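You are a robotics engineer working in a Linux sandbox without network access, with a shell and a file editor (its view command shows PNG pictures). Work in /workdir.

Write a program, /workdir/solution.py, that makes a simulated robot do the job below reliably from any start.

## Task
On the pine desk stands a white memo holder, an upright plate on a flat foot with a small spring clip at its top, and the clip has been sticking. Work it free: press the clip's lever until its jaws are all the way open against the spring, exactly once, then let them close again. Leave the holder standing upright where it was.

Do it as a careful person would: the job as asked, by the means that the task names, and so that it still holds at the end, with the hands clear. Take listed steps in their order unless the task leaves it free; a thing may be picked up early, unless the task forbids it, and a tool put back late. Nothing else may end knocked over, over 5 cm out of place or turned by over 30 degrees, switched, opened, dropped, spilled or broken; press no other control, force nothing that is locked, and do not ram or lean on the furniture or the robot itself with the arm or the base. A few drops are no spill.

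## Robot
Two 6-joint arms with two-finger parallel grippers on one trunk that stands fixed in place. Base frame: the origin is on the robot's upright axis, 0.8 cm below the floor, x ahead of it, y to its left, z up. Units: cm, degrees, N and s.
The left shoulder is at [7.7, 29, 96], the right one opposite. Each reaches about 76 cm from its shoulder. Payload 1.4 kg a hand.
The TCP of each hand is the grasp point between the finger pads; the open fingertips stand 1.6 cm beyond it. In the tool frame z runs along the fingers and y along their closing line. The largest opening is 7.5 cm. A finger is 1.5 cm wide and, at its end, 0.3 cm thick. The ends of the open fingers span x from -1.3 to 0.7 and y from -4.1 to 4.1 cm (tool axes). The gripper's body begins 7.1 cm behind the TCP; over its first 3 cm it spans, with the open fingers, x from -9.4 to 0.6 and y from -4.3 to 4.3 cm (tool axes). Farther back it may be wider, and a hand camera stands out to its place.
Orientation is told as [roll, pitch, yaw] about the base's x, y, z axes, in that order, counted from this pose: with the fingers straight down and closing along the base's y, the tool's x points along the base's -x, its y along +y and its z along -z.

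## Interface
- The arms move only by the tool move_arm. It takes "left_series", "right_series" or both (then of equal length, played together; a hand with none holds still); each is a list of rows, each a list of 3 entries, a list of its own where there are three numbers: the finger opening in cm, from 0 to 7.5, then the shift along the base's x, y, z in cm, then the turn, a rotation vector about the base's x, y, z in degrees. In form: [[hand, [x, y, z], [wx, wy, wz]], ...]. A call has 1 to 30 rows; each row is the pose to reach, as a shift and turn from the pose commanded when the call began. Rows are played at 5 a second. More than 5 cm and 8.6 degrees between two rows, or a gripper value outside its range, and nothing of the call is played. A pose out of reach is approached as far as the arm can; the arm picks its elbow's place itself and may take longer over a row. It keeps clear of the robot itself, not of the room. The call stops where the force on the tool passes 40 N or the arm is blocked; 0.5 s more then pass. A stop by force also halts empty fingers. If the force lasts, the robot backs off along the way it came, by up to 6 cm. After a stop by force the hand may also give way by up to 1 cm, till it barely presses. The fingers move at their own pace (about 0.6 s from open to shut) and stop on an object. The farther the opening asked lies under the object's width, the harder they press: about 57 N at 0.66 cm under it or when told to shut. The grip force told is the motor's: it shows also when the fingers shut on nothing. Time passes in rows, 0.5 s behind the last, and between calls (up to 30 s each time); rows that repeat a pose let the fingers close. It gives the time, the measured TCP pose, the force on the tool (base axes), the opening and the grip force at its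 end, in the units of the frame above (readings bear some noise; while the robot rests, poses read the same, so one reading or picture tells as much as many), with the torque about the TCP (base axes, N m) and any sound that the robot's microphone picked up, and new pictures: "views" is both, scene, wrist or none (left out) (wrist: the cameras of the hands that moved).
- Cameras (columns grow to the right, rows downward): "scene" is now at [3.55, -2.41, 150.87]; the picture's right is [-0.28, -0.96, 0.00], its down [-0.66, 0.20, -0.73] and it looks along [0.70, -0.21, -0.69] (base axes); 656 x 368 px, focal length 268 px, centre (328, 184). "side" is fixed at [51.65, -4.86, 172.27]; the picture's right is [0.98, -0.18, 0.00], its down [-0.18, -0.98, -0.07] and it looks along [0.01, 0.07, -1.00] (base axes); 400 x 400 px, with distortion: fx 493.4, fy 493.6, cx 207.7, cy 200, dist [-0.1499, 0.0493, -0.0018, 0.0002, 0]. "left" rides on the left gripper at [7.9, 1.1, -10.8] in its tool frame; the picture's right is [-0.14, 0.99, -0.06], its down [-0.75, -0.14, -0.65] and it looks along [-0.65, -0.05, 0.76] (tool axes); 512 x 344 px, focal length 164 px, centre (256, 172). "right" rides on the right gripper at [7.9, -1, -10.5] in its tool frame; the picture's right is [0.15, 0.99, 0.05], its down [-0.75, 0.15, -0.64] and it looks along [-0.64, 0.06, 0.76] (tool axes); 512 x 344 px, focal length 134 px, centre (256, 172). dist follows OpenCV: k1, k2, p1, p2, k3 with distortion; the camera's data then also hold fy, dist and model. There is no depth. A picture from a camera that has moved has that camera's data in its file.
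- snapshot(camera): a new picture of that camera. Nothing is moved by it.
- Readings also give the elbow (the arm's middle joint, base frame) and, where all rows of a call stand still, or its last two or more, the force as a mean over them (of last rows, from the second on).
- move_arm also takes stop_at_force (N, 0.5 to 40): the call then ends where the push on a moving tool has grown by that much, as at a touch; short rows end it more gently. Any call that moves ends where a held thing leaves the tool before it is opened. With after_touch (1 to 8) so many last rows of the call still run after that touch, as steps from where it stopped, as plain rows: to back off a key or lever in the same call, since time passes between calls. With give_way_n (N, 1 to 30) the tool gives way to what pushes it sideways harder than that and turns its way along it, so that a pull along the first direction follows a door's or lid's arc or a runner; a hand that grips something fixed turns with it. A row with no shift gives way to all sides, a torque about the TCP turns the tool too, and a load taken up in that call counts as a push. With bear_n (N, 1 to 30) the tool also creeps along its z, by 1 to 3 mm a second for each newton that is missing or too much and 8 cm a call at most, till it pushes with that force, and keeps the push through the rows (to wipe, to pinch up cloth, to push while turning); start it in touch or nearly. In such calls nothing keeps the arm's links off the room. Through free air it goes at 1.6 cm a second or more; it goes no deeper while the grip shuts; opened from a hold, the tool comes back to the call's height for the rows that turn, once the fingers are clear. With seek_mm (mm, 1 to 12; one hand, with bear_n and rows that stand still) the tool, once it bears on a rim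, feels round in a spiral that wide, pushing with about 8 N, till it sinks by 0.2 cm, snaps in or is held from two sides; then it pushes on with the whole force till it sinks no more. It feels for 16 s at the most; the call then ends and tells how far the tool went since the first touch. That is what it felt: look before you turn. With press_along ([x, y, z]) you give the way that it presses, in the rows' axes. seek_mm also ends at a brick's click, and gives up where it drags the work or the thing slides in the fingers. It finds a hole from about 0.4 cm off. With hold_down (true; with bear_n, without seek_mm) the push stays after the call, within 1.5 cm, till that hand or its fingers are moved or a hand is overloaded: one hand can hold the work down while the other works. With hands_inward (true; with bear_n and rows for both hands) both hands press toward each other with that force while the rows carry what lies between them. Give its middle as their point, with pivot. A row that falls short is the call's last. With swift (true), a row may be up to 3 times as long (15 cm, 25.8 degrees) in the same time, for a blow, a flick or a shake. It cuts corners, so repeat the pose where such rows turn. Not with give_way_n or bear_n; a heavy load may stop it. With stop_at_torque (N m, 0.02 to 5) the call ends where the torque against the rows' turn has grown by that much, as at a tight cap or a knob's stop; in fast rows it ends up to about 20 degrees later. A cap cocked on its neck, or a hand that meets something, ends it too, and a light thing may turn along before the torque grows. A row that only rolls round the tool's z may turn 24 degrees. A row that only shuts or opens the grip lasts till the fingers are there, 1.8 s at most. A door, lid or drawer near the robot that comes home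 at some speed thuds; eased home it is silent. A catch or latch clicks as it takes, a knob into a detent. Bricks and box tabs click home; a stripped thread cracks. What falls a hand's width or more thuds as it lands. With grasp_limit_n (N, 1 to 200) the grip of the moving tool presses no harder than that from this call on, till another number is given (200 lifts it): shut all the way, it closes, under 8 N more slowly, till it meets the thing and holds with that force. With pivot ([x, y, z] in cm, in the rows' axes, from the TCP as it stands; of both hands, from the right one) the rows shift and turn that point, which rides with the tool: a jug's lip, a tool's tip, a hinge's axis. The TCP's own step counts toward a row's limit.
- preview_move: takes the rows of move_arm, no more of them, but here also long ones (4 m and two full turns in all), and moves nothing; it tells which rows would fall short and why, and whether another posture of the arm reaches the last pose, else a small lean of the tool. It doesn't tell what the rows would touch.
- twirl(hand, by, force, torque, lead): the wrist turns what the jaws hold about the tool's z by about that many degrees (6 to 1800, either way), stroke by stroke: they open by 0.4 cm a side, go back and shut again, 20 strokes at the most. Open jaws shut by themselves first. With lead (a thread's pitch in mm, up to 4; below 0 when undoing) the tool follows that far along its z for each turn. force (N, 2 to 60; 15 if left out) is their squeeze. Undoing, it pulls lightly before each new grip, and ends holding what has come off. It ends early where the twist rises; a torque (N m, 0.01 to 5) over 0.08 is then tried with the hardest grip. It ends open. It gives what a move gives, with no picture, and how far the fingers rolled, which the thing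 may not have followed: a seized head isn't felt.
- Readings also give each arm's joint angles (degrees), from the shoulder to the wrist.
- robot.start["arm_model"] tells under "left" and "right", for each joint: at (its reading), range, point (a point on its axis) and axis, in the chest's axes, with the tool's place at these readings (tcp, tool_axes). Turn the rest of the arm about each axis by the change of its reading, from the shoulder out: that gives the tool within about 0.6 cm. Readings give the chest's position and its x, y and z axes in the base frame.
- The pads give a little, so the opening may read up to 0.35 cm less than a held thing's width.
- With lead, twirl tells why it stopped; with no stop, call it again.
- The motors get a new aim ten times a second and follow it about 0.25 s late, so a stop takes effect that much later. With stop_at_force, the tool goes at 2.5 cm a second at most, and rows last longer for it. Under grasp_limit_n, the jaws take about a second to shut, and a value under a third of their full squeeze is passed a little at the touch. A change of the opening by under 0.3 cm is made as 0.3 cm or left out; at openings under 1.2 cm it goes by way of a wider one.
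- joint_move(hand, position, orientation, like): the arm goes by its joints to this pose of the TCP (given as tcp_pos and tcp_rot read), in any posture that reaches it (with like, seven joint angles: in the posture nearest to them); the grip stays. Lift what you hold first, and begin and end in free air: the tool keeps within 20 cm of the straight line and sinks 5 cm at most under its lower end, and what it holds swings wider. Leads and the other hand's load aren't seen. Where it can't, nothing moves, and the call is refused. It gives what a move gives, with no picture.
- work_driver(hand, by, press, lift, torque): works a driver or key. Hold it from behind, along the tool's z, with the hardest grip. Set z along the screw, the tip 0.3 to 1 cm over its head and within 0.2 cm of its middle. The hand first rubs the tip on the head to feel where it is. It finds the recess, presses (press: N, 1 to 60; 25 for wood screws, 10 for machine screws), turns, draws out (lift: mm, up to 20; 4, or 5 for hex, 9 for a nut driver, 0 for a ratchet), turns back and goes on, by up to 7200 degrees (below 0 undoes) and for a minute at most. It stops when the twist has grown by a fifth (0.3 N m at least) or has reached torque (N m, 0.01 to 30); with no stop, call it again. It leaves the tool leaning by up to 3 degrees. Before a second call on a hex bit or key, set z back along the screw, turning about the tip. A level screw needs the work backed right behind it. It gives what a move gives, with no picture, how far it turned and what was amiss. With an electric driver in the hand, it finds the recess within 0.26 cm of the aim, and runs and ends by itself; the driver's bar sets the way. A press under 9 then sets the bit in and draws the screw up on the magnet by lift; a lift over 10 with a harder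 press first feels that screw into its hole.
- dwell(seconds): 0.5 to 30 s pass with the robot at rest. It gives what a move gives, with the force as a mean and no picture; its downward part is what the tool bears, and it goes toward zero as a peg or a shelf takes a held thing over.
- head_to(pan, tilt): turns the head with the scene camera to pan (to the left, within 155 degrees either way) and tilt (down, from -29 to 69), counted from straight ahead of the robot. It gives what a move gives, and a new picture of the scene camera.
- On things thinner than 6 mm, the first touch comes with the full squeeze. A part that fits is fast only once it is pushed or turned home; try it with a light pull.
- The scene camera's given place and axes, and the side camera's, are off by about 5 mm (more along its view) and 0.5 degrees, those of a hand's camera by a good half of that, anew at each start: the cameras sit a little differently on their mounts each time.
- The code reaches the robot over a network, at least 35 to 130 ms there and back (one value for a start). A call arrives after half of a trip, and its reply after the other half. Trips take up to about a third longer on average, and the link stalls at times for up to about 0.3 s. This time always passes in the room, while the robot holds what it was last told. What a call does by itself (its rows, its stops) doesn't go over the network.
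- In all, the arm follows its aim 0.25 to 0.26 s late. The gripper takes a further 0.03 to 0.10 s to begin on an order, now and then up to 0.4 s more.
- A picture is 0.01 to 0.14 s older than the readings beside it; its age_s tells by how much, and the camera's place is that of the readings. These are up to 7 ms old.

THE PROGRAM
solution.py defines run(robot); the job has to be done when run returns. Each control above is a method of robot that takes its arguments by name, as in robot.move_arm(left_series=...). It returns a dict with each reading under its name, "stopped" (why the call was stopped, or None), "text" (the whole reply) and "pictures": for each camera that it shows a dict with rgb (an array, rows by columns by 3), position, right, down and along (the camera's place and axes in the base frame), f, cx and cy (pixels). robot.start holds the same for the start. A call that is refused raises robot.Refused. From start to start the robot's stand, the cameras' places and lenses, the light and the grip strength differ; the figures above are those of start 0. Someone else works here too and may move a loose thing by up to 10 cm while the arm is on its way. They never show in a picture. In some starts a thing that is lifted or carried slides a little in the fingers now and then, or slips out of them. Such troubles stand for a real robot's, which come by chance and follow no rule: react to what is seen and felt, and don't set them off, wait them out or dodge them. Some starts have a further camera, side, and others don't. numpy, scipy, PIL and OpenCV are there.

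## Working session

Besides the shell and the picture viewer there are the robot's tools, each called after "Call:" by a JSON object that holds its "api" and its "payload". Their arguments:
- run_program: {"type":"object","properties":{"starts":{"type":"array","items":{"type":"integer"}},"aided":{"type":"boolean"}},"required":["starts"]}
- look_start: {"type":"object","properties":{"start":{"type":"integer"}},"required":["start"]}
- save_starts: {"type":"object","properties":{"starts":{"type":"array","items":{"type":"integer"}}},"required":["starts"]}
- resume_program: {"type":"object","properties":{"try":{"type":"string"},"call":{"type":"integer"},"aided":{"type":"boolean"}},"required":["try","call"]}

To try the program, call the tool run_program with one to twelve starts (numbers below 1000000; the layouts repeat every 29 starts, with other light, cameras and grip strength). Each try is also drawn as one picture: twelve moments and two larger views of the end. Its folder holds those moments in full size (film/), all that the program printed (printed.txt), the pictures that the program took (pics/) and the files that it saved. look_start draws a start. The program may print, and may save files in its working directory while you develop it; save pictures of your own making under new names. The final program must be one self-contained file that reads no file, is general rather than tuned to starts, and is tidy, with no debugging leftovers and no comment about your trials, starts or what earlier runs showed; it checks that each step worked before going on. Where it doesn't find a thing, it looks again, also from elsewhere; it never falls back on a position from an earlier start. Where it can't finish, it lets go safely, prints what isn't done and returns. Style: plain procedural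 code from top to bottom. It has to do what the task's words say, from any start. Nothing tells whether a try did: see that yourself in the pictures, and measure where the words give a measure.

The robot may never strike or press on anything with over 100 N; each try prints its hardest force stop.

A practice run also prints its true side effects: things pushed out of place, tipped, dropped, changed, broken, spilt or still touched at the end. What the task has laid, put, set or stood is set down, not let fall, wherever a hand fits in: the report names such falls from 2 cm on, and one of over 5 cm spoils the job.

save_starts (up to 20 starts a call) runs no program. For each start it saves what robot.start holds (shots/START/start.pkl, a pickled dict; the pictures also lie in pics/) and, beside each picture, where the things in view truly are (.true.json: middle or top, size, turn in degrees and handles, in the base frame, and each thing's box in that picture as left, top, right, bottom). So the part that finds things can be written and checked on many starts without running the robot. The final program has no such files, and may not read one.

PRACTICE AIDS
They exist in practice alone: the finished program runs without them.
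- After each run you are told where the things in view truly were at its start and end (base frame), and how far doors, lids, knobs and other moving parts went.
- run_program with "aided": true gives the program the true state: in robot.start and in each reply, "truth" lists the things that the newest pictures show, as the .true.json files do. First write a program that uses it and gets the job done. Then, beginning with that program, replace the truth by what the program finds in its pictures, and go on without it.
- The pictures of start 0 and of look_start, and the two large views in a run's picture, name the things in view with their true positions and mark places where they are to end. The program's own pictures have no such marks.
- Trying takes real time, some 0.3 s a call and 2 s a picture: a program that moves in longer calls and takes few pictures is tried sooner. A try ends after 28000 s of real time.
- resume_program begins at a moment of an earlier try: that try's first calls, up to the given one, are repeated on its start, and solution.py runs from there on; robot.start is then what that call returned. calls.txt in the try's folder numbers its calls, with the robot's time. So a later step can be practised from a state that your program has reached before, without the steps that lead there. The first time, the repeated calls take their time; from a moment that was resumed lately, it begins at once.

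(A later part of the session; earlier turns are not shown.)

```bash
cd /workdir; sed -n 1,520p solution.py
```

```text
"""Works the memo holder's clip free: opens its jaws all the way, once, and lets them close.

The holder is too light to stand against the clip's spring. So one hand grips the plate beside the clip and turns it
toward the other hand, which presses the lever with its shut fingertips. Then the holder is slid back and let go.

Units are cm, degrees and N. A `holder` is a dict of its foot's place, its axes and its scale; its x runs along the
plate and its y from the lever's side to the back. The `rig` is a dict of the robot and all that is known so far.
Each arm's readings are somewhat off, so each hand goes by what its own camera shows.
"""
import itertools

import cv2
import numpy as np
from scipy.optimize import minimize
from scipy.spatial.transform import Rotation

UP = np.array([0.0, 0.0, 1.0])
SIDE = {"left": 1, "right": -1}
OTHER = {"left": "right", "right": "left"}

# The arms.
JOINTS = [0, 1, 3, 4, 5, 6]                                          # the readings that belong to moving joints
JOINT_STIFFNESS = np.array([140.0, 140.0, 140.0, 17.5, 17.5, 17.5])  # N cm per degree
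JOINT_FRICTION = np.array([0.2, 0.75, 0.35, 0.2, 0.27, 0.2])         # how far a moving joint trails its aim
LEAST_ELBOW_BEND = 28.0                                              # the arm is straight at 14, and locks beyond it
LEAST_WRIST_BEND = 11.0
READY = np.array([0.0, -18, 122, 32, 76, -14])                       # joint angles that leave the desk in view
REACH_RESERVE = np.array([3.5, 0.0, -3.0])                           # kept in hand for the error of the readings
WRIST_ROOM = 20.0                                                    # the robot keeps its wrists about this far apart

# The hands, in the tool frame.
TOOL_DOWN = np.diag([-1.0, 1.0, -1.0])
GRIPPING_CORNER = np.array([-0.85, 0.0, 1.6])
PRESSING_CORNER = np.array([0.35, 0.0, 1.6])
FINGER_FLARE = 38.0                                                  # of the edge behind the gripping corner
WRIST = np.array([-4.4, 0.0, -16.6])

# The holder at scale 1, in its own frame.
HALF_WIDTH = 4.25
LEAN = 8.0
MIDDLE = np.array([0.0, 0.0, 7.0])
PIVOT = np.array([0.0, -0.87, 13.63])
JAW_HALF_WIDTH = 1.8
JAW_DROP = 1.5
PRESS_POINT = PIVOT + [0.0, -0.48, 2.0]
DESK_HEIGHT = 75.2                                                   # only for first looks; the hands see the rest

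# Holding and pressing. A grip is the hand's pitch, its inset from the plate's edge and its drop under the pivot.
GRIPS = np.array([(25, 2.5, 3.4), (20, 2.5, 3.2), (15, 2.5, 2.9), (10, 2.0, 1.9), (5, 1.7, 1.2)])
THINNEST_PLATE = 0.1
THICKEST_PLATE = 0.55
BEARING_FORCE = 2.5
PRESS_DIP = 10.0
PRESS_FORCES = (1, 3, 5, 7, 10, 13, 16, 19, 22, 25, 28)
FIRM_FORCE = 19                                                      # reached even if the lever stops before
AT_HOME = (2.3, 26.0)                                                # by how much the holder may end shifted and turned

# Seeing.
BOX_EDGES = [(a, (a + 1) % 3, (a + 2) % 3, s, t) for a in range(3) for s in (-1, 1) for t in (-1, 1)]
BOX_CORNERS = np.array(list(itertools.product((-1, 1), repeat=3)))
DIRECTIONS = 16
GLARE = 1.008                                                        # a white thing looks this much larger from afar
LEAST_SHARES = (0.65, 0.6, 0.55, 0.5, 0.5)                           # of the outline that must fit, round by round


# ------------------------------------------------------------------------------------------------------------ geometry

def unit(vector):
    return np.asarray(vector, float) / np.linalg.norm(vector)


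def grid(*values):
    return np.array(list(itertools.product(*values)))


def turn(axis, degrees):
    return cv2.Rodrigues(unit(axis) * np.radians(degrees))[0]


def rotation(vector):
    return Rotation.from_rotvec(vector, degrees=True).as_matrix()


def turn_between(start, end):
    return Rotation.from_matrix(end @ start.T).as_rotvec(degrees=True)


def axes_from(z, y):
    z = unit(z)
    y = unit(y - z * (y @ z))
    return np.column_stack([np.cross(y, z), y, z])


def heading(direction, pitch=0.0):
    """The direction made level, and then pitched down."""
    return unit(direction * [1, 1, 0]) * np.cos(np.radians(pitch)) - UP * np.sin(np.radians(pitch))


# ------------------------------------------------------------------------------------------------------------ the arms

def forward(rig, hand, angles):
    """The tool's place and axes at these joint angles, and the joints' points and axes."""
    model = rig["model"][hand]
    rot, shift, points, axes = np.eye(3), rig["chest"], [], []
    for angle, j in zip(angles, JOINTS):
        point, axis = np.array(model["point"][j]), unit(model["axis"][j])
        points.append(rot @ point + shift)
        axes.append(rot @ axis)
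        rot = rot @ turn(axis, angle - model["at"][j])
        shift = points[-1] - rot @ point
    return rot @ model["tcp"] + shift, rot @ np.array(model["tool_axes"]).T, np.array(points), np.array(axes)


def inverse(rig, hand, position, rot, guess=None, tolerance=0.02):
    """The joint angles for a pose of the tool, or None if it is out of reach."""
    low, high = np.array(rig["model"][hand]["range"])[JOINTS].T + [[3.0], [-3.0]]
    low[[2, 4]] = LEAST_ELBOW_BEND, LEAST_WRIST_BEND
    angles = np.array([15.0, 30, 90, -20, 90, 0] if guess is None else guess)
    for _ in range(40):
        p, r, points, axes = forward(rig, hand, angles)
        error = np.r_[position - p, 0.3 * turn_between(r, rot)]
        if np.linalg.norm(error) < 0.02:
            break
        jacobian = np.vstack([np.radians(np.cross(axes, p - points)).T, 0.3 * axes.T])
        for _ in range(2):  # the second time without the joints that are held at a limit
            step = np.linalg.solve(jacobian.T @ jacobian + 1e-4 * np.eye(6), jacobian.T @ error)
            jacobian[:, np.where(step < 0, angles <= low, angles >= high)] = 0
        moved = np.clip(angles + step / max(1.0, np.abs(step).max() / 20), low, high)
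        if np.abs(moved - angles).max() < 0.005:
            break
        angles = moved
    return angles if np.linalg.norm(error) < tolerance else None


def measured(rig, hand):
    return np.array(rig["reply"][hand + "_joint angles"])[JOINTS]


def tool_pose(rig, hand):
    rot = Rotation.from_euler("xyz", rig["reply"][hand + "_tcp_rot"], degrees=True).as_matrix()
    return np.array(rig["reply"][hand + "_tcp_pos"]), rot @ TOOL_DOWN


def reach(rig, hand, position, rot, guess=None, tolerance=1.0):
    """The joint angles that come nearest to a pose which the hand has to take."""
    for first in (measured(rig, hand) if guess is None else guess, None):
        angles = inverse(rig, hand, position, rot, first, tolerance)
        if angles is not None:
            return angles
    raise RuntimeError(f"a pose of the {hand} hand is out of reach")


def rows_to(rig, hand, aims):
    """The rows of move_arm that lead from the hand's present aim through these joint aims."""
    position, rot = forward(rig, hand, rig["aim"][hand])[:2]
    poses = [forward(rig, hand, angles)[:2] for angles in aims]
    return [[rig["opening"][hand], (p - position).tolist(), turn_between(rot, r).tolist()] for p, r in poses]


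def move(rig, routes, step=3.0, rest=2):
    """Leads each hand through its list of joint aims, in rows of at most `step` cm, and rests for some rows."""
    paths = {hand: [rig["aim"][hand]] for hand in routes}
    for goals in zip(*routes.values()):
        spans = [0.5]
        for hand, goal in zip(routes, goals):
            poses = [forward(rig, hand, angles)[:2] for angles in np.linspace(paths[hand][-1], goal, 7)]
            spans += [6 * max(np.linalg.norm(b[0] - a[0]), np.linalg.norm(turn_between(a[1], b[1])) / 2) / step
                      for a, b in zip(poses, poses[1:])]
        for hand, goal in zip(routes, goals):
            paths[hand] += list(np.linspace(paths[hand][-1], goal, int(np.ceil(max(spans))) + 1)[1:])
    paths = {hand: path[1:] + path[-1:] * rest for hand, path in paths.items()}
    for first in range(0, max(map(len, paths.values())), 30):
        pieces = {hand: path[first:first + 30] for hand, path in paths.items()}
        rig["reply"] = rig["robot"].move_arm(**{hand + "_series": rows_to(rig, hand, pieces[hand]) for hand in routes})
        stopped = rig["reply"]["stopped"]
        rig["aim"].update({hand: measured(rig, hand) if stopped else pieces[hand][-1] for hand in routes})
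        if stopped:
            raise RuntimeError(f"a move was stopped: {stopped}")


def set_opening(rig, hand, opening):
    rig["opening"][hand] = opening
    move(rig, {hand: [rig["aim"][hand]]}, rest=3)


def slack(rig, hand, change):
    """How far each joint's aim has to lead for the joint to make this change against its friction."""
    lag, way = rig["aim"][hand] - measured(rig, hand), np.sign(change)
    sag = rig["sag"][hand] = np.clip(rig["sag"][hand], lag - JOINT_FRICTION - 0.4, lag + JOINT_FRICTION + 0.4)
    taut = way * (lag - sag) > 0.5 * JOINT_FRICTION
    return np.where(taut | (np.abs(change) < 0.1), lag, sag + way * JOINT_FRICTION)


def go_to(rig, hand, position, rot, tolerance=0.25):
    """A short and exact move: takes up the joints' slack first, and goes on until the readings agree."""
    goal = reach(rig, hand, position, rot)
    for _ in range(3):
        lead = slack(rig, hand, goal - measured(rig, hand))
        move(rig, {hand: [measured(rig, hand) + lead, goal + lead]}, step=1.2)
        if np.linalg.norm(tool_pose(rig, hand)[0] - forward(rig, hand, goal)[0]) < tolerance:
            break


def yield_under(rig, hand, angles, point, force):
    """How far beyond its place each joint must aim for the hand to exert a force at a point."""
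    _, _, points, axes = forward(rig, hand, angles)
    return (np.cross(axes, point - points) @ force) / JOINT_STIFFNESS


def hands_fit(rig, aims):
    """Whether the robot lets its two hands aim this close to each other."""
    series = {hand + "_series": rows_to(rig, hand, np.linspace(rig["aim"][hand], aims[hand], 4)[1:]) for hand in aims}
    return "other arm" not in rig["robot"].preview_move(**series)["text"]


def hand_shapes(rig, hand):
    """The corners of the two fingers and of the gripper's body, in the base frame."""
    position, rot = tool_pose(rig, hand)
    gap = rig["reply"][hand + "_grip_width"] / 2
    profile = ((0.4, 1.7, 0.35), (-0.9, 1.7, 0.35), (1.0, -3.5, 2.2), (1.0, -6.5, 2.6), (-6.5, -6.5, 2.6))
    finger = np.array([[x, gap + y, z] for x, z, thickness in profile for y in (0, thickness)])
    body = grid((-9.4, 1.0), (-4.6, 4.6), (-6.5, -12.0))
    return [position + shape @ rot.T for shape in (finger, finger * [1, -1, 1], body)]


# ---------------------------------------------------------------------------------------------------------- the holder

def white_parts():
    """The foot and the plate, each as its middle, its axes and its half sizes in the holder's frame."""
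    return [(np.array([0.0, 0.0, 0.15]), np.eye(3), np.array([HALF_WIDTH, 2.51, 0.15])),
            (np.array([0.0, -1.02, 7.19]), turn([1, 0, 0], -LEAN), np.array([HALF_WIDTH, 0.18, 6.96]))]


def lever_part(opened=0.0):
    axes = turn([1, 0, 0], LEAN - opened)
    return PIVOT + 0.55 * axes[:, 2], axes, np.array([JAW_HALF_WIDTH, 0.06, JAW_DROP + 0.55])


def standing(foot, yaw, scale):
    return {"foot": np.array([foot[0], foot[1], DESK_HEIGHT]), "axes": turn(UP, yaw), "scale": scale}


def yaw_of(holder):
    return np.degrees(np.arctan2(holder["axes"][1, 0], holder["axes"][0, 0]))


def on_holder(holder, points):
    """Points of the holder's frame in the base frame."""
    return holder["foot"] + holder["scale"] * points @ holder["axes"].T


def from_holder(holder, points):
    """Points of the base frame in the holder's frame."""
    return (points - holder["foot"]) @ holder["axes"] / holder["scale"]


def shifted(holder, shift):
    return dict(holder, foot=holder["foot"] + shift)


def turned(holder, degrees, centre=None):
    centre = holder["foot"] if centre is None else centre
    rot = turn(UP, degrees)
    return dict(holder, foot=centre + rot @ (holder["foot"] - centre), axes=rot @ holder["axes"])


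def varied(holder, change):
    """The holder shifted and turned about its middle by six numbers."""
    rot, middle = rotation(change[3:]), on_holder(holder, MIDDLE)
    return dict(holder, foot=middle + rot @ (holder["foot"] - middle) + change[:3], axes=rot @ holder["axes"])


def difference(start, end):
    """The six numbers by which one pose of the holder is varied into another."""
    return np.r_[on_holder(end, MIDDLE) - on_holder(start, MIDDLE), turn_between(start["axes"], end["axes"])]


def within(holder, target, distance, degrees):
    miss = difference(holder, target)
    return np.linalg.norm(miss[:3]) < distance and np.linalg.norm(miss[3:]) < degrees


def grip_pose(holder, hand, grip, skew=0.0):
    """The pose of the tool on this hand's edge of the plate, askew to the plate by so many degrees."""
    pitch, inset, drop = grip
    along = SIDE[hand] * holder["axes"][:, 0]
    _, behind, rising = (holder["axes"] @ turn([1, 0, 0], -LEAN)).T
    corner = on_holder(holder, PIVOT) + holder["scale"] * (0.76 * behind + (inset - HALF_WIDTH) * along) - drop * rising
    rot = axes_from(along * np.cos(np.radians(pitch)) - rising * np.sin(np.radians(pitch)), SIDE[hand] * behind)
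    return corner - rot @ GRIPPING_CORNER, turn(UP, skew) @ rot


def press_line(holder):
    return holder["axes"] @ turn([1, 0, 0], -PRESS_DIP)[:, 1]


def press_pose(holder, hand, slant, advance):
    """The pose of the tool, slanted away from the other hand, with its fingertip this far beyond the shut lever."""
    upright = holder["axes"][:, 2]
    rot = axes_from(turn(upright, -SIDE[hand] * slant) @ press_line(holder), SIDE[hand] * upright)
    return on_holder(holder, PRESS_POINT) + advance * press_line(holder) - rot @ PRESSING_CORNER, rot


def way_to_lever(holder, hand, slant):
    """The two poses by which the pressing hand comes: high before the lever, and then level with it."""
    position, rot = press_pose(holder, hand, slant, -7)
    return (position + 5 * UP - 3 * rot[:, 2], rot), (position + UP, rot)


# -------------------------------------------------------------------------------------------------------------- seeing

def project(picture, points):
    local = (points - picture["position"]) @ np.array([picture["right"], picture["down"], picture["along"]]).T
    return picture["f"] * local[..., :2] / np.maximum(local[..., 2:], 0.1) + [picture["cx"], picture["cy"]]


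def on_desk(picture, pixel):
    """The point of the desk's top that a pixel shows."""
    across = (pixel - np.array([picture["cx"], picture["cy"]])) / picture["f"]
    ray = picture["along"] + across @ np.array([picture["right"], picture["down"]])
    return picture["position"] + ray * (DESK_HEIGHT - picture["position"][2]) / ray[2]


def sample(image, pixels):
    flat = pixels.reshape(-1, pixels.shape[-2], 2).astype(np.float32)
    values = cv2.remap(image, flat[..., 0], flat[..., 1], cv2.INTER_LINEAR, borderMode=cv2.BORDER_CONSTANT)
    return values.reshape(pixels.shape[:-1] + image.shape[2:])


def edge_strength(view, pixels, normals):
    step = np.linalg.norm(sample(view["colour"], pixels - normals) - sample(view["colour"], pixels + normals), axis=-1)
    return step / (step + 0.2)


def prepare(picture, hidden=()):
    """A view: the picture with maps of its balanced colours, of how white it is, and of where no hand hides it."""
    view = dict(picture, position=np.array(picture["position"], float))
    rgb = cv2.GaussianBlur(picture["rgb"].astype(np.float32), (0, 0), 0.6) + 4
    light = rgb.mean(axis=2)
    neutral = (light > np.percentile(light, 55)) & (np.ptp(rgb, axis=2) < 0.3 * light)
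    rgb = rgb / np.median(rgb[neutral] if neutral.sum() > 100 else rgb.reshape(-1, 3), axis=0)
    light = rgb.mean(axis=2)
    tint = np.ptp(rgb, axis=2) / light
    view["colour"] = np.log(rgb + 0.1)
    view["white"] = np.clip((0.42 - tint) / 0.2, 0, 1) * np.clip((light - 0.3) / 0.2, 0, 1)
    view["pale"] = np.clip((0.7 - tint) / 0.56, 0, 1) * np.clip((light - 0.25) / 0.2, 0, 1)
    free = np.pad(np.ones(np.array(light.shape) - 4, np.uint8), 2)
    for points in hidden:
        cv2.fillConvexPoly(free, cv2.convexHull(np.round(project(view, points)).astype(np.int32)), 0)
    view["free"] = cv2.erode(free, np.ones((5, 5))).astype(np.float32)
    return view


def in_line_with(part, eye, points):
    """For each point, whether its line of sight passes through the part."""
    middle, axes, half = part
    origin, rays = (eye - middle) @ axes, (points - eye) @ axes + 1e-9
    near, far = (-half - origin) / rays, (half - origin) / rays
    return np.minimum(near, far).max(axis=1) < np.maximum(near, far).min(axis=1)


def outline(view, holder, parts, covers, spacing):
    """Points on the visible rim of the parts: in the holder's frame, in the picture, and their outward normals."""
    eye, found = from_holder(holder, view["position"]), []
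    for part in parts:
        middle, axes, half = part
        origin, rim = (eye - middle) @ axes, []
        for a, b, c, s, t in BOX_EDGES:
            if (s * origin[b] > half[b]) != (t * origin[c] > half[c]):
                count = max(1, round(2 * half[a] / spacing))
                edge = np.zeros((count, 3, 3))  # each point, its neighbour on the edge, and the part's middle
                edge[:, :2, a] = ((np.arange(count) + 0.5) / count * 2 - 1)[:, None] * half[a] + [0, 0.05]
                edge[:, :2, b], edge[:, :2, c] = s * half[b], t * half[c]
                rim.append(edge)
        rim = middle + np.concatenate(rim) @ axes.T
        for other in parts + covers:
            if other is not part:
                rim = rim[~in_line_with(other, eye, rim[:, 0])]
        found.append(rim)
    rim = np.concatenate(found)
    pixels = project(view, on_holder(holder, rim))
    normals = (pixels[:, 1] - pixels[:, 0])[:, ::-1] * [1, -1]
    lengths = np.linalg.norm(normals, axis=1) + 1e-9
    normals *= (np.sign(((pixels[:, 0] - pixels[:, 2]) * normals).sum(axis=1)) / lengths)[:, None]
    keep = lengths > 0.25 * np.median(lengths)
    return rim[keep, 0], pixels[keep, 0], normals[keep]


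def rim_maps(view):
    """For each outward direction, how much each pixel looks like the rim of a white thing."""
    pixels = np.dstack(np.meshgrid(*map(np.arange, view["white"].shape[::-1])))
    angles = np.arange(DIRECTIONS) * 2 * np.pi / DIRECTIONS
    normals = 1.1 * np.column_stack([np.cos(angles), np.sin(angles)])
    strengths, maps = [edge_strength(view, pixels, normal) for normal in normals], []
    for i, normal in enumerate(normals):
        rim = (strengths[i] - 0.5 * strengths[i - DIRECTIONS // 4]) * sample(view["white"], pixels - normal)
        maps.append(cv2.GaussianBlur(0.25 + view["free"] * (rim - 0.25), (0, 0), 0.8))
    return maps


def search(view, rims, guesses, radius):
    """Slides the outline of each guess over the picture; gives the holder at the place where it matches best."""
    margin, size = radius + 60, 2 * radius + 1
    rims = [np.pad(rim, margin, constant_values=0.2) for rim in rims]
    best_score, best = -np.inf, None
    for guess in guesses:
        _, pixels, normals = outline(view, guess, white_parts(), [lever_part()], 0.8)
        corners = np.clip(np.round(pixels).astype(int) + margin - radius, 0, np.array(rims[0].shape[::-1]) - size)
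        kinds = np.round(np.arctan2(normals[:, 1], normals[:, 0]) * DIRECTIONS / (2 * np.pi)).astype(int) % DIRECTIONS
        scores = sum(rims[kind][y:y + size, x:x + size] for kind, (x, y) in zip(kinds, corners)) / len(kinds)
        if scores.max() > best_score:
            down, right = np.array(np.unravel_index(scores.argmax(), scores.shape)) - radius
            pixel_size = (on_holder(guess, MIDDLE) - view["position"]) @ view["along"] / view["f"]
            best_score = scores.max()
            best = shifted(guess, pixel_size * (right * np.array(view["right"]) + down * np.array(view["down"])))
    return best


def find_edges(view, pixels, normals, span):
    """How far along its normal each rim point's edge lies, and how clear that edge is."""
    offsets = np.arange(-span - 1, span + 1.01, 0.25)
    line = pixels[:, None] + offsets[:, None] * normals[:, None]
    colour = sum(sample(view["colour"], line + side * normals[:, None, ::-1] * [1, -1]) for side in (-1, 0, 1)) / 3
    steps = np.linalg.norm(colour[:, 6:] - colour[:, :-6], axis=2)
    middle = steps[:, 1:-1]
    peaks = (middle >= steps[:, :-2]) & (middle > steps[:, 2:])
    merit = peaks * middle / (middle + 0.1) * (sample(view["free"], line[:, 4:-4]) > 0.5)
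    merit *= sample(view["white"], line[:, 4:-4] - 1.5 * normals[:, None])
    best = (merit * np.exp(-0.5 * (offsets[4:-4] / span) ** 2)).argmax(axis=1)
    rows = np.arange(len(pixels))
    before, at, after = steps[rows, best], steps[rows, best + 1], steps[rows, best + 2]
    fine = np.clip((after - before) / (2 * (2 * at - before - after) + 1e-6), -0.5, 0.5)
    return offsets[4:-4][best] + 0.25 * fine, merit[rows, best]


def refine(view, holder, expected, spreads):
    """Fits the outline to the picture's edges, within the spreads of what is expected; gives the share that fits."""
    change = difference(expected, holder)
    for span in (4, 4, 3, 3, 2, 2, 1.5, 1.5, 1.5):
        points, pixels, normals = outline(view, varied(expected, change), white_parts(), [lever_part()], 0.4)
        offsets, merit = find_edges(view, pixels, normals, span)
        nudged = np.array([on_holder(varied(expected, change + 0.01 * nudge), points) for nudge in np.diag(spreads)])
        slopes = ((project(view, nudged) - pixels) * normals).sum(axis=2).T / 0.01
        step = np.zeros(6)
        for _ in range(3):
            weights = merit ** 2 / (1 + ((offsets - slopes @ step) / (0.35 * span)) ** 2) ** 2
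            step = np.linalg.solve(slopes.T @ (weights[:, None] * slopes) + np.eye(6),
                                   slopes.T @ (weights * offsets) - change / spreads)
        change = change + step * spreads
    visible = sample(view["free"], pixels) > 0.5
    fitting = (np.abs(offsets) < 0.8) & (merit > 0.3)
    return fitting[visible].sum() / max(visible.sum(), 30), varied(expected, change)


def silhouette(view, holder, corner, size):
    """The holder's white shape in a square of the picture, and the zone that takes in a margin around it."""
    image = np.zeros((4 * size, 4 * size), np.uint8)
    for middle, axes, half in white_parts():
        pixels = 4 * (project(view, on_holder(holder, middle + (BOX_CORNERS * half) @ axes.T)) - corner) + 1.5
        cv2.fillConvexPoly(image, cv2.convexHull(np.round(16 * pixels).astype(np.int32)), 255, shift=4)
    shape = cv2.resize(image, (size, size), interpolation=cv2.INTER_AREA).astype(np.float32) / 255
    return cv2.GaussianBlur(shape, (0, 0), 0.9), cv2.dilate(shape, np.ones((9, 9), np.uint8))


def square_around(view, holder, size):
    """The corner of a square of the picture around the holder, and how pale its pixels are."""
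    left, top = np.clip(np.round(project(view, on_holder(holder, MIDDLE))).astype(int), 0, view["pale"].shape[::-1])
    return np.array([left, top]) - size // 2, np.pad(view["pale"], size // 2)[top:top + size, left:left + size]


def mismatch(numbers, view, corner, pale):
    """How badly a holder of this place, yaw and scale explains a square of the picture."""
    x, y, yaw, scale = numbers
    shape, zone = silhouette(view, standing([x, y], yaw, scale), corner, len(pale))
    return (zone * (pale - shape) ** 2).sum() / max((shape ** 2).sum(), 1.0) + 2 * (scale - 1) ** 2


def find_on_desk(picture):
    """Looks for the holder's white shape all over the desk; gives how well it matches (up to 1) and the holder."""
    view, size, radius = prepare(picture), 80, 20
    candidates, fits = [], []
    for x, y, yaw in itertools.product(range(48, 89, 10), range(-30, 31, 10), range(-130, 51, 10)):
        holder = standing([x, y], yaw, 1.0)
        corner, pale = square_around(view, holder, size + 2 * radius)
        shape, zone = silhouette(view, holder, corner + radius, size)
        misfit = cv2.matchTemplate(pale, shape, cv2.TM_SQDIFF, mask=zone) / max((shape ** 2).sum(), 1.0)
        foot = on_desk(view, project(view, holder["foot"]) + cv2.minMaxLoc(misfit)[2] - radius)
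        candidates.append((misfit.min() + (shape.sum() < 20), foot[0], foot[1], yaw))
    for _, x, y, yaw in sorted(candidates)[:8]:
        simplex = [x, y, yaw, 1.0] + np.vstack([np.zeros(4), np.diag([0.7, 0.7, 6, 0.04])])
        fits.append(minimize(mismatch, simplex[0], (view, *square_around(view, standing([x, y], yaw, 1.0), size)),
                             method="Nelder-Mead", options={"initial_simplex": simplex, "xatol": 0.05, "fatol": 1e-3}))
    best = min(fits, key=lambda fit: fit.fun)
    rough = standing(best.x[:2], *best.x[2:])
    _, fine = refine(view, rough, rough, np.array([4, 4, 4, 0.3, 0.3, 5]))
    foot = on_desk(view, project(view, fine["foot"]))
    stretch = np.linalg.norm(foot - view["position"]) / np.linalg.norm(fine["foot"] - view["position"])
    return 1 - best.fun, standing(foot, yaw_of(fine), stretch * fine["scale"] / GLARE)


def find_near(view, expected, shift, twist):
    """Fits the holder in a hand's view, given how far off (cm, degrees) it may be; gives the share that fits too."""
    sight = on_holder(expected, MIDDLE) - view["position"]
    along, across, rims = unit(sight), unit(np.cross(sight, UP)), rim_maps(view)
    spreads = np.array([shift, shift, shift, 0.6 * twist, 0.6 * twist, twist])
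    steps = grid(np.linspace(-1.5, 1.5, 7), np.linspace(-1.2, 1.2, 7), np.linspace(-1.4, 1.4, 5))
    best_share, best = refine(view, expected, expected, spreads)
    for wide, nod in itertools.product((1.0, 1.7), (0.0, -0.9, 0.9)):
        if best_share > (0.94 if wide == 1 or shift > 1 else 0.75):
            break
        changes = [np.r_[shift * deeper * along, twist * (roll * along + nod * across + yaw * UP)]
                   for deeper, roll, yaw in steps]
        radius = int(3 + 2.5 * wide * shift * view["f"] / np.linalg.norm(sight))
        holder = search(view, rims, [varied(expected, wide * change) for change in changes], radius)
        for _ in range(2):
            share, holder = refine(view, holder, expected, wide * spreads)
        if share > best_share + 0.03 * wide ** 2:
            best_share, best = share, holder
    return best_share, best
```

```bash
cd /workdir; sed -n 520,1011p solution.py
```

```text
def finger_offset(shots):
    """How far the dark fingers show from where the camera's data put them, in the tool's axes."""
    z = np.arange(-5.6, 1.0, 0.2)
    thickness = np.interp(z, [-5.8, -3.1, -1.9, -0.6, 1.0], [1.85, 0.95, 0.57, 0.4, 0.2])
    best = np.zeros(3)
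    for span in (1.0, 0.15):
        offsets = best + grid(*[np.linspace(-span, span, 21)] * 3)
        scores = -0.1 * (offsets ** 2).sum(axis=1)
        for picture, (position, rot), opening in shots:
            rims = np.array([np.vstack([np.column_stack([0.85 - 0.12 * z, side * (opening / 2 + thickness + margin), z])
                                        for side in (-1, 1)]) for margin in (-0.12, 0.12)])
            pixels = project(picture, position + (rims[:, None] + offsets[:, None]) @ rot.T)
            inner, outer = sample(np.log(picture["rgb"].astype(np.float32).mean(axis=2) + 10), pixels)
            scores += np.tanh((outer - inner) / 0.5).clip(-0.2).mean(axis=1)
        best = offsets[np.argmax(scores)]
    return best


def grip_error(view, holder, hand, grip):
    """By how much the holding finger, a dark wedge on the plate, differs from the grip that it should have."""
    middle, axes, half = white_parts()[1]
    spots = middle + grid(np.arange(-4.05, 4.1, 0.15), [-half[1]], np.arange(-1.0, 6.8, 0.15)) @ axes.T
    spots = on_holder(holder, spots[~in_line_with(lever_part(), from_holder(holder, view["position"]), spots)])
    light = np.exp(sample(view["colour"], project(view, spots)).mean(axis=1))
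    dark = (0.64 - light / np.median(light)) * sample(view["free"], project(view, spots))
    errors, covered = grid([0.0], np.linspace(-2, 2, 41), np.linspace(-2, 2, 41)), []
    for error in errors:
        position, rot = grip_pose(holder, hand, grip + error)
        x, _, z = ((spots - position) @ rot - GRIPPING_CORNER).T
        covered.append(dark[(z < 0) & (x > np.tan(np.radians(FINGER_FLARE)) * z) & (x < 1.25 - 0.12 * z)].sum())
    return errors[np.argmax(covered)]


def jaw_angle(view, holder):
    """The opening of the jaws at which the lever's outline lies best on the picture's edges."""
    angles, clearness = range(-4, 31), []
    for angle in angles:
        _, pixels, normals = outline(view, holder, [lever_part(angle)], [], 0.15)
        pixels = pixels + grid(*[np.linspace(-1.5, 1.5, 7)] * 2)[:, None]
        free = sample(view["free"], pixels)
        clearness.append(((edge_strength(view, pixels, normals) * free).sum(axis=1) / (free.sum(axis=1) + 1)).max())
    return angles[np.argmax(clearness)]


def snapshot(rig, camera):
    return rig["robot"].snapshot(camera=camera)["pictures"][camera]


def study_fingers(rig, hand):
    """Learns from pictures of the fingers, shut and open, how far the hand's camera is off its given place."""
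    for opening in (0.0, 7.5):
        set_opening(rig, hand, opening)
        rig["finger shots"][hand].append((snapshot(rig, hand), tool_pose(rig, hand), opening))
    rig["finger offset"][hand] = finger_offset(rig["finger shots"][hand][-4:])


def see(rig, hand, expected, shift=0.6, twist=2.0):
    """The holder as this hand's camera shows it, in the frame of this arm's readings."""
    picture = snapshot(rig, hand)
    position = picture["position"] - tool_pose(rig, hand)[1] @ rig["finger offset"][hand]
    rig["view"] = prepare(dict(picture, position=position), hand_shapes(rig, hand))
    share, holder = find_near(rig["view"], expected, shift, twist)
    well_known = shift < 2 and (rig["held"] or within(holder, expected, 0.5, 3))
    if share < rig["least share"] - (0.2 if well_known else 0):
        raise RuntimeError(f"the {hand} hand does not see the holder where it should be")
    return holder


def survey(rig):
    """Takes both hands out of the way and finds the holder with the head's camera, looking around if need be."""
    move(rig, {hand: [READY] for hand in SIDE}, step=3.8)
    match, holder = find_on_desk(snapshot(rig, "scene"))
    for pan, tilt in ((0, 48), (-20, 45), (20, 45), (0, 33)):
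        if match > 0.86:
            break
        picture = rig["robot"].head_to(pan=pan, tilt=tilt)["pictures"]["scene"]
        match, holder = max((match, holder), find_on_desk(picture), key=lambda found: found[0])
    if match < 0.75:
        raise RuntimeError("no upright holder is in sight")
    return holder


# ------------------------------------------------------------------------------------------------------------ planning

def choose_grip(rig, holder, hands):
    """The hand, the grip and the least skew against the plate with which its edge can be reached."""
    for skew, grip, hand in itertools.product(range(0, 41, 2), GRIPS, hands):
        if inverse(rig, hand, *grip_pose(holder, hand, grip + rig["grip trim"], SIDE[hand] * skew)) is not None:
            return hand, grip, SIDE[hand] * skew
    raise RuntimeError("the holder's edge is out of reach")


def look_pose(rig, holder, hand):
    """Joint angles that hold the hand's camera above and beside the holder, clear of its top."""
    for distance, pitch in ((11, 50), (14, 46), (17, 42), (21, 38), (26, 34)):
        for aside in (25, 10, 40, -15, 55):
            toward = turn(UP, SIDE[hand] * aside) @ holder["axes"][:, 0] * SIDE[hand]
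            rot = axes_from(heading(toward, pitch), np.cross(UP, toward))
            angles = inverse(rig, hand, holder["foot"] + 21 * UP - distance * heading(toward), rot)
            if angles is not None:
                return angles
    raise RuntimeError("no hand can look at the holder")


def standoff(rig, holder, hand, grip, skew, back, up):
    """Joint angles for the open hand, drawn back from its grip, raised, and pitched so that it sees the foot."""
    for extra, pitch in itertools.product(range(0, 31, 3), (25, 18)):
        position, rot = grip_pose(holder, hand, [pitch, *grip[1:]], skew + SIDE[hand] * extra)
        angles = inverse(rig, hand, position - back * heading(rot[:, 2]) + up * UP, rot)
        if angles is not None:
            return angles
    raise RuntimeError("the holder's edge is out of reach")


def wrist_gap(rig, holder, angles):
    """The distance between the aims of the holding and the pressing wrist while the hands push against each other."""
    wrists = []
    for force, hand in zip((-20.0, 20.0), angles):
        lead = yield_under(rig, hand, angles[hand], on_holder(holder, PRESS_POINT), force * press_line(holder))
        position, rot = forward(rig, hand, angles[hand] + lead)[:2]
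        wrists.append(position + rot @ WRIST)
    return np.linalg.norm(wrists[0] - wrists[1])


def work_place(rig, grip):
    """The holder, turned and pulled as little as gives the pressing hand reach and room, and that hand's slant."""
    hand, other = rig["holding"], OTHER[rig["holding"]]
    least_cost, best = np.inf, None
    for pull, degrees in itertools.product((0, 2, 4, 6), sorted(range(-90, 91, 5), key=abs)):
        cost = abs(degrees) + pull * (pull + 4)
        if cost >= least_cost:
            continue
        place = shifted(turned(rig["home"], degrees), [-pull, 0, 0])
        holding = inverse(rig, hand, *grip_pose(turned(place, -4 * SIDE[hand]), hand, grip))
        if holding is None:
            continue
        holding = inverse(rig, hand, *grip_pose(place, hand, grip), holding, tolerance=np.inf)
        for slant in (30, 25, 20):
            pressing = inverse(rig, other, *press_pose(shifted(place, REACH_RESERVE), other, slant, 1.0))
            high, _ = way_to_lever(turned(place, 4 * SIDE[hand]), other, slant)
            if pressing is not None and inverse(rig, other, *high, pressing) is not None:
                pressing = inverse(rig, other, *press_pose(place, other, slant, 1.0), pressing, tolerance=np.inf)
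                cost += 30 * max(0, WRIST_ROOM - wrist_gap(rig, place, {hand: holding, other: pressing}))
                if cost < least_cost:
                    least_cost, best = cost, (place, slant)
                break
    if best is None:
        raise RuntimeError("the lever is out of reach")
    return best


def fit_slant(rig, hand, holder, planned):
    """The slant nearest to the planned one with which the hand can make its whole stroke."""
    slants = sorted(range(planned + 6, 4, -2), key=lambda slant: abs(slant - planned))
    for tolerance, slant in itertools.product((0.02, 0.6), slants):
        poses = [press_pose(holder, hand, slant, advance) for advance in (-3.0, 1.2)]
        if all(inverse(rig, hand, *pose, measured(rig, hand), tolerance) is not None for pose in poses):
            return slant
    raise RuntimeError("the lever is out of reach")


# ------------------------------------------------------------------------------------------------------------- holding

def approach(rig, holder):
    """Chooses the hand that will hold the plate, and brings it up to the plate's edge, looking as it goes."""
    rig["grip trim"] = np.zeros(3)
    hand = rig["holding"] = choose_grip(rig, holder, [rig["holding"]] if rig["home"] else SIDE)[0]
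    study_fingers(rig, hand)
    move(rig, {hand: [look_pose(rig, holder, hand)]})
    study_fingers(rig, hand)
    holder = see(rig, hand, holder, 2.2, 5)
    _, grip, skew = choose_grip(rig, holder, [hand])
    route = [standoff(rig, holder, hand, grip, skew, back, up) for back, up in ((8, 7), (6, 2))]
    rig["at plate"] = True
    move(rig, {hand: route})
    return see(rig, hand, holder, 1.2, 3)


def straddle(rig, holder):
    """Looks once more from just above the grip, since the camera hangs under the hand and comes near the desk."""
    hand, grip, skew = choose_grip(rig, holder, [rig["holding"]])
    go_to(rig, hand, *grip_pose(shifted(holder, 2 * UP), hand, grip, skew), tolerance=0.6)
    return see(rig, hand, holder, 0.8)


def grip_miss(rig, holder, grip):
    """How far the holding hand is from its grip on the holder."""
    hand = rig["holding"]
    return np.linalg.norm(grip_pose(holder, hand, grip + rig["grip trim"])[0] - tool_pose(rig, hand)[0])


def place_fingers(rig, holder, grip, skew):
    """Steers the open fingers onto the plate's edge by sight."""
    hand, trim = rig["holding"], rig["grip trim"]
    for tolerance in (0.4, 0.4, 0.4, 0.7):
        if inverse(rig, hand, *grip_pose(holder, hand, grip + trim, skew), tolerance=0.2) is None:
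            _, grip, skew = choose_grip(rig, holder, [hand])
        go_to(rig, hand, *grip_pose(holder, hand, grip + trim, skew))
        holder = see(rig, hand, holder, 0.8)
        if grip_miss(rig, holder, grip) < tolerance:
            return holder, grip, skew
    raise RuntimeError("the fingers did not get to the plate's edge")


def let_go(rig, width):
    """Opens the holding fingers little by little."""
    rig["held"] = None
    for opening in (1.5, 2.5, 4.0, 7.5):
        if rig["opening"][rig["holding"]] < opening <= width:
            set_opening(rig, rig["holding"], opening)


def held_holder(rig):
    """Where the holder is now, going by the hand that holds it."""
    holder, (before, rot_before) = rig["held"]
    now, rot_now = tool_pose(rig, rig["holding"])
    rot = rot_now @ rot_before.T
    return dict(holder, foot=now + rot @ (holder["foot"] - before), axes=rot @ holder["axes"])


def shut_on_nothing(rig):
    return rig["reply"][rig["holding"] + "_grip_width"] < THINNEST_PLATE


def check_hold(rig):
    """Feels that the plate is between the fingers, and sees how it sits there."""
    hand = rig["holding"]
    if shut_on_nothing(rig):
        rig["held"] = None
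        raise RuntimeError("the plate has slipped out of the fingers")
    rig["held"] = see(rig, hand, held_holder(rig), twist=3), tool_pose(rig, hand)


def take_hold(rig, holder, grip, skew):
    """Grips the plate beside the clip; tries less deep if the fingers shut on the clip, and deeper if on nothing."""
    hand = rig["holding"]
    opening = rig["opening"][hand]
    for _ in range(3):
        holder, grip, skew = place_fingers(rig, holder, grip, skew)
        rig["lag"] = rig["aim"][hand] - measured(rig, hand)
        for closing in (2.0, 0.0, 0.0):
            set_opening(rig, hand, closing)
        width = rig["reply"][hand + "_grip_width"]
        if width > THINNEST_PLATE:
            rig["home"] = rig["home"] or holder
            holder, skew = turned(holder, skew, grip_pose(holder, hand, grip)[0]), 0
        if THINNEST_PLATE < width < THICKEST_PLATE:
            rig["held"] = holder, tool_pose(rig, hand)
            check_hold(rig)
            return grip
        rig["grip trim"][1] += -0.8 if width > THINNEST_PLATE else 1.0
        let_go(rig, opening)
        holder = see(rig, hand, holder, twist=5)
    raise RuntimeError("the fingers did not shut on the plate")


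def mend_hold(rig, hand, holder, grip):
    """Sees with the free hand that the holding finger is well on the plate and clear of the jaw; else grips anew."""
    for _ in range(4):
        error = grip_error(rig["view"], holder, rig["holding"], grip)
        pitch, inset, drop = grip + error
        inset_at_jaw = inset - max(0, drop - JAW_DROP) / np.tan(np.radians(pitch + FINGER_FLARE))
        if inset > 1.1 and inset_at_jaw < HALF_WIDTH - JAW_HALF_WIDTH - 0.4:
            return holder
        expected = held_holder(rig)
        has_slid = grip_miss(rig, expected, grip) > 0.9
        if not has_slid:
            rig["grip trim"] -= 0.8 * error
        let_go(rig, 2.5)
        grip = take_hold(rig, see(rig, rig["holding"], expected, twist=3), grip, 0)
        holder = see(rig, hand, holder, 1.0, 3)
    raise RuntimeError("the holding finger is not clear of the jaw")


def carrying_pose(rig, target, share=1.0):
    """The pose of the holding hand when it has brought the holder this share of the way to the target."""
    holder, (position, rot) = held_holder(rig), tool_pose(rig, rig["holding"])
    part = rotation(share * turn_between(holder["axes"], target["axes"]))
    return holder["foot"] + share * (target["foot"] - holder["foot"]) + part @ (position - holder["foot"]), part @ rot


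def slide(rig, target, lead):
    """Slides the held holder over the desk, bearing lightly on it; gives by how much the joints fell short."""
    hand, route = rig["holding"], []
    angles, twist = measured(rig, hand), np.linalg.norm(difference(held_holder(rig), target)[3:])
    for share in np.linspace(0, 1, 2 + int(twist / 5))[1:]:
        position, rot = carrying_pose(rig, target, share)
        angles = reach(rig, hand, position, rot, angles)
        route.append(angles + lead + yield_under(rig, hand, angles, position, -BEARING_FORCE * UP))
    move(rig, {hand: route}, step=1.5)
    check_hold(rig)
    return angles - measured(rig, hand)


def set_back(rig):
    """Slides the holder back to where it stood, turned as little from it as the arm's reach allows."""
    hand, lead = rig["holding"], rig["lag"]
    check_hold(rig)
    for skew in range(0, 61, 2):
        target = shifted(turned(rig["home"], SIDE[hand] * skew), [-max(0, skew - 16) / 6, 0, 0])
        if inverse(rig, hand, *carrying_pose(rig, target), measured(rig, hand), tolerance=0.2) is not None:
            break
    for _ in range(3):
        if within(held_holder(rig), target, 0.6, 4):
            break
        lead = lead + 0.7 * slide(rig, target, lead)


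def draw_off(rig):
    """Draws the empty hand off the plate."""
    hand, rig["at plate"] = rig["holding"], False
    (position, rot), route = tool_pose(rig, hand), []
    for back, up in ((4, 2), (8, 7)):
        place = position - back * heading(rot[:, 2]) + up * UP
        for extra in range(0, 31, 3):
            angles = inverse(rig, hand, place, turn(UP, SIDE[hand] * extra) @ rot, measured(rig, hand), tolerance=0.5)
            if angles is not None:
                route.append(angles)
                break
    move(rig, {hand: route + [READY]}, step=2.5)


# ------------------------------------------------------------------------------------------------------------ pressing

def bring_finger(rig, hand, slant):
    """Brings the shut fingers of the free hand in front of the lever."""
    held = held_holder(rig)
    holder = standing(on_holder(held, MIDDLE), yaw_of(held), held["scale"])
    high, level = (reach(rig, hand, *pose, tolerance=3.0) for pose in way_to_lever(holder, hand, slant))
    study_fingers(rig, hand)
    rig["way back"] = [{hand: READY}, {hand: high}]
    move(rig, {hand: [high]})
    study_fingers(rig, hand)
    set_opening(rig, hand, 0.0)
    move(rig, {hand: [level]})
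    rig["way back"].append({hand: level})
    holder = see(rig, hand, holder, 2.2, 5)
    slant = fit_slant(rig, hand, holder, slant)
    go_to(rig, hand, *press_pose(holder, hand, slant, -3.0), tolerance=0.6)
    return see(rig, hand, holder), slant


def tip_on_lever(rig, hand, holder):
    """How far the fingertip is beside and above the point to be pressed, and how far it has turned the lever."""
    position, rot = tool_pose(rig, hand)
    aside, deeper, above = from_holder(holder, position + rot @ PRESSING_CORNER) - PRESS_POINT
    arm = (PRESS_POINT - PIVOT)[2]
    return aside, above, LEAN + np.degrees(np.arctan2(deeper - arm * np.tan(np.radians(LEAN)), arm + above))


def press(rig, hand, holder, slant, trim):
    """Pushes the lever harder and harder while the other hand pushes back, until the lever yields no more.

    Ends early if the fingertip is off its point, and then gives the way by which it is off.
    """
    holding = rig["holding"]
    rest, anchor, held = rig["aim"][holding], measured(rig, holding), held_holder(rig)
    touching = reach(rig, hand, *press_pose(shifted(holder, trim), hand, slant, 0.0))
    through = reach(rig, hand, *press_pose(shifted(holder, trim), hand, slant, 1.0))
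    lead = slack(rig, hand, through - measured(rig, hand))
    move(rig, {hand: [measured(rig, hand) + lead]}, rest=0)
    push, resist, opened = press_line(holder), -heading(held["axes"][:, 1]), []
    for force in PRESS_FORCES:
        angles = touching + min(force / 10, 1) * (through - touching)
        aims = {holding: rest + yield_under(rig, holding, anchor, on_holder(held, PRESS_POINT), force * resist),
                hand: angles + lead + yield_under(rig, hand, angles, on_holder(holder, PRESS_POINT), force * push)}
        if force > 10:
            rig["pressed"] = True
            if not hands_fit(rig, aims):
                break
        move(rig, {name: [aim] for name, aim in aims.items()}, step=0.35, rest=3)
        holder = see(rig, hand, holder)
        aside, above, angle = tip_on_lever(rig, hand, holder)
        opened.append(angle)
        travel = angle - opened[0]
        badly_placed = force < 5 and (abs(above) > (0.38 if force < 3 else 0.5) or abs(aside) > 0.9)
        slipped_off = not -1.3 < above < 0.9 or abs(aside) > 2.4 or travel > 48
        if badly_placed or slipped_off:
            return holder["axes"] @ [aside, 0, above]
        rig["pressed"] |= travel > 18
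        if rig["wide open"] and force >= FIRM_FORCE:
            break
        stalled = len(opened) > 2 and angle - opened[-3] < 3
        knocked_on_stop = "thud" in rig["reply"]["text"]
        rig["wide open"] |= travel > 15 and (stalled or knocked_on_stop)
    return np.zeros(3)


def step_back(rig):
    """Takes the pressing hand one step back the way it came; off the lever, both hands ease slowly together."""
    aims = rig["way back"].pop()
    move(rig, {hand: [aim] for hand, aim in aims.items()}, step=0.4 if len(aims) == 2 else 3.0)


def work_lever(rig, hand, holder, slant):
    """Presses the lever once and lets it go; a touch that lands badly is taken back before the jaws have opened."""
    trim = np.zeros(3)
    for _ in range(6):
        go_to(rig, hand, *press_pose(holder, hand, slant, -1.4))
        holder = see(rig, hand, holder)
        rig["way back"].append(dict(rig["aim"]))
        go_to(rig, hand, *press_pose(holder, hand, slant, -0.6))
        trim = trim - 0.5 * press(rig, hand, see(rig, hand, holder), slant, trim)
        step_back(rig)
        holder = see(rig, hand, holder, 1.0, 3)
        if rig["pressed"]:
            rig["shut again"] = jaw_angle(rig["view"], holder) < 10
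            return
    raise RuntimeError("the fingertip did not stay on the lever")


# ------------------------------------------------------------------------------------------------------------- the job

def make_rig(robot):
    rig = {
        "robot": robot,
        "reply": robot.start,
        "model": robot.start["arm_model"],
        "chest": np.array(robot.start["chest position"]),
        "opening": {hand: 7.5 for hand in SIDE},
        "sag": {hand: np.zeros(6) for hand in SIDE},
        "finger shots": {hand: [] for hand in SIDE},
        "finger offset": {},
        "holding": None,    # the hand that is to hold the plate
        "at plate": False,  # that hand has to be drawn off the plate before it goes elsewhere
        "held": None,       # the holder and the pose of that hand, as last seen in its grip
        "home": None,       # the holder as that hand saw it stand when it first gripped it
        "home afar": None,  # the same as the head's camera saw it
        "way back": [],     # the joint aims by which the pressing hand came
        "pressed": False,
        "wide open": False,
        "shut again": False,
    }
    rig["aim"] = {hand: measured(rig, hand) for hand in SIDE}
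    return rig


def hold_and_press(rig, surveyed):
    """Takes hold of the plate and presses the lever; once that is done, takes hold only if the holder is astray."""
    holder = approach(rig, surveyed)
    if rig["home"] is None:
        rig["home afar"] = surveyed
    elif rig["pressed"] and within(holder, rig["home"], *AT_HOME):
        rig["home afar"] = surveyed
        return
    holder = straddle(rig, holder)
    holding, grip, skew = choose_grip(rig, holder, [rig["holding"]])
    grip = take_hold(rig, holder, grip, skew)
    if not rig["pressed"]:
        place, slant = work_place(rig, grip)
        slide(rig, place, rig["lag"])
        holder, slant = bring_finger(rig, OTHER[holding], slant)
        holder = mend_hold(rig, OTHER[holding], holder, grip)
        work_lever(rig, OTHER[holding], holder, slant)


def stands_at_home(rig, surveyed):
    return surveyed is not None and (rig["home"] is None or within(surveyed, rig["home afar"], *AT_HOME))


def attempt(step, rig, *arguments):
    try:
        return step(rig, *arguments)
    except (RuntimeError, rig["robot"].Refused) as trouble:
        print("Trouble:", trouble)
        return None


def run(robot):
    rig = make_rig(robot)
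    holder = attempt(survey, rig)
    for share in LEAST_SHARES:
        if holder is None or rig["pressed"] and stands_at_home(rig, holder):
            break
        rig["least share"] = share
        attempt(hold_and_press, rig, holder)
        while rig["way back"]:
            attempt(step_back, rig)
        if rig["held"]:
            attempt(set_back, rig)
        if rig["at plate"]:
            attempt(let_go, rig, 0.0 if shut_on_nothing(rig) else 7.5)  # opening beside the plate could tip it
            attempt(draw_off, rig)
        holder = attempt(survey, rig)
    checks = {"the lever was not pressed": rig["pressed"],
              "the jaws were not found to be all the way open": rig["wide open"],
              "the jaws were not seen shut again": rig["shut again"],
              "the holder was not seen standing where it stood": stands_at_home(rig, holder)}
    missing = [text for text, passed in checks.items() if not passed]
    print("Not done: " + "; ".join(missing) if missing else "Done.")
```

View /workdir/runs/042_start611054/film.png

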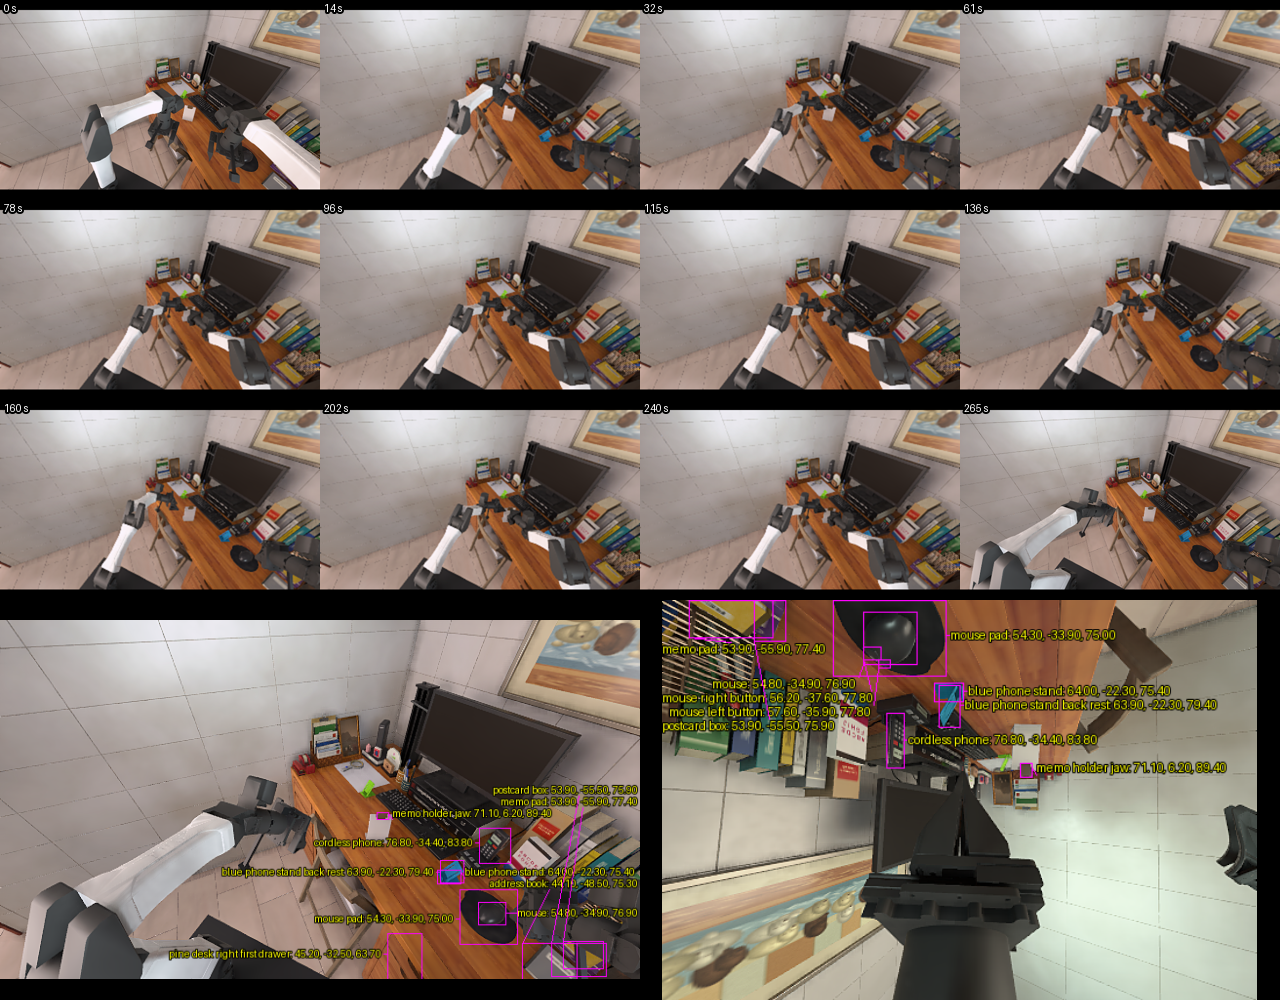

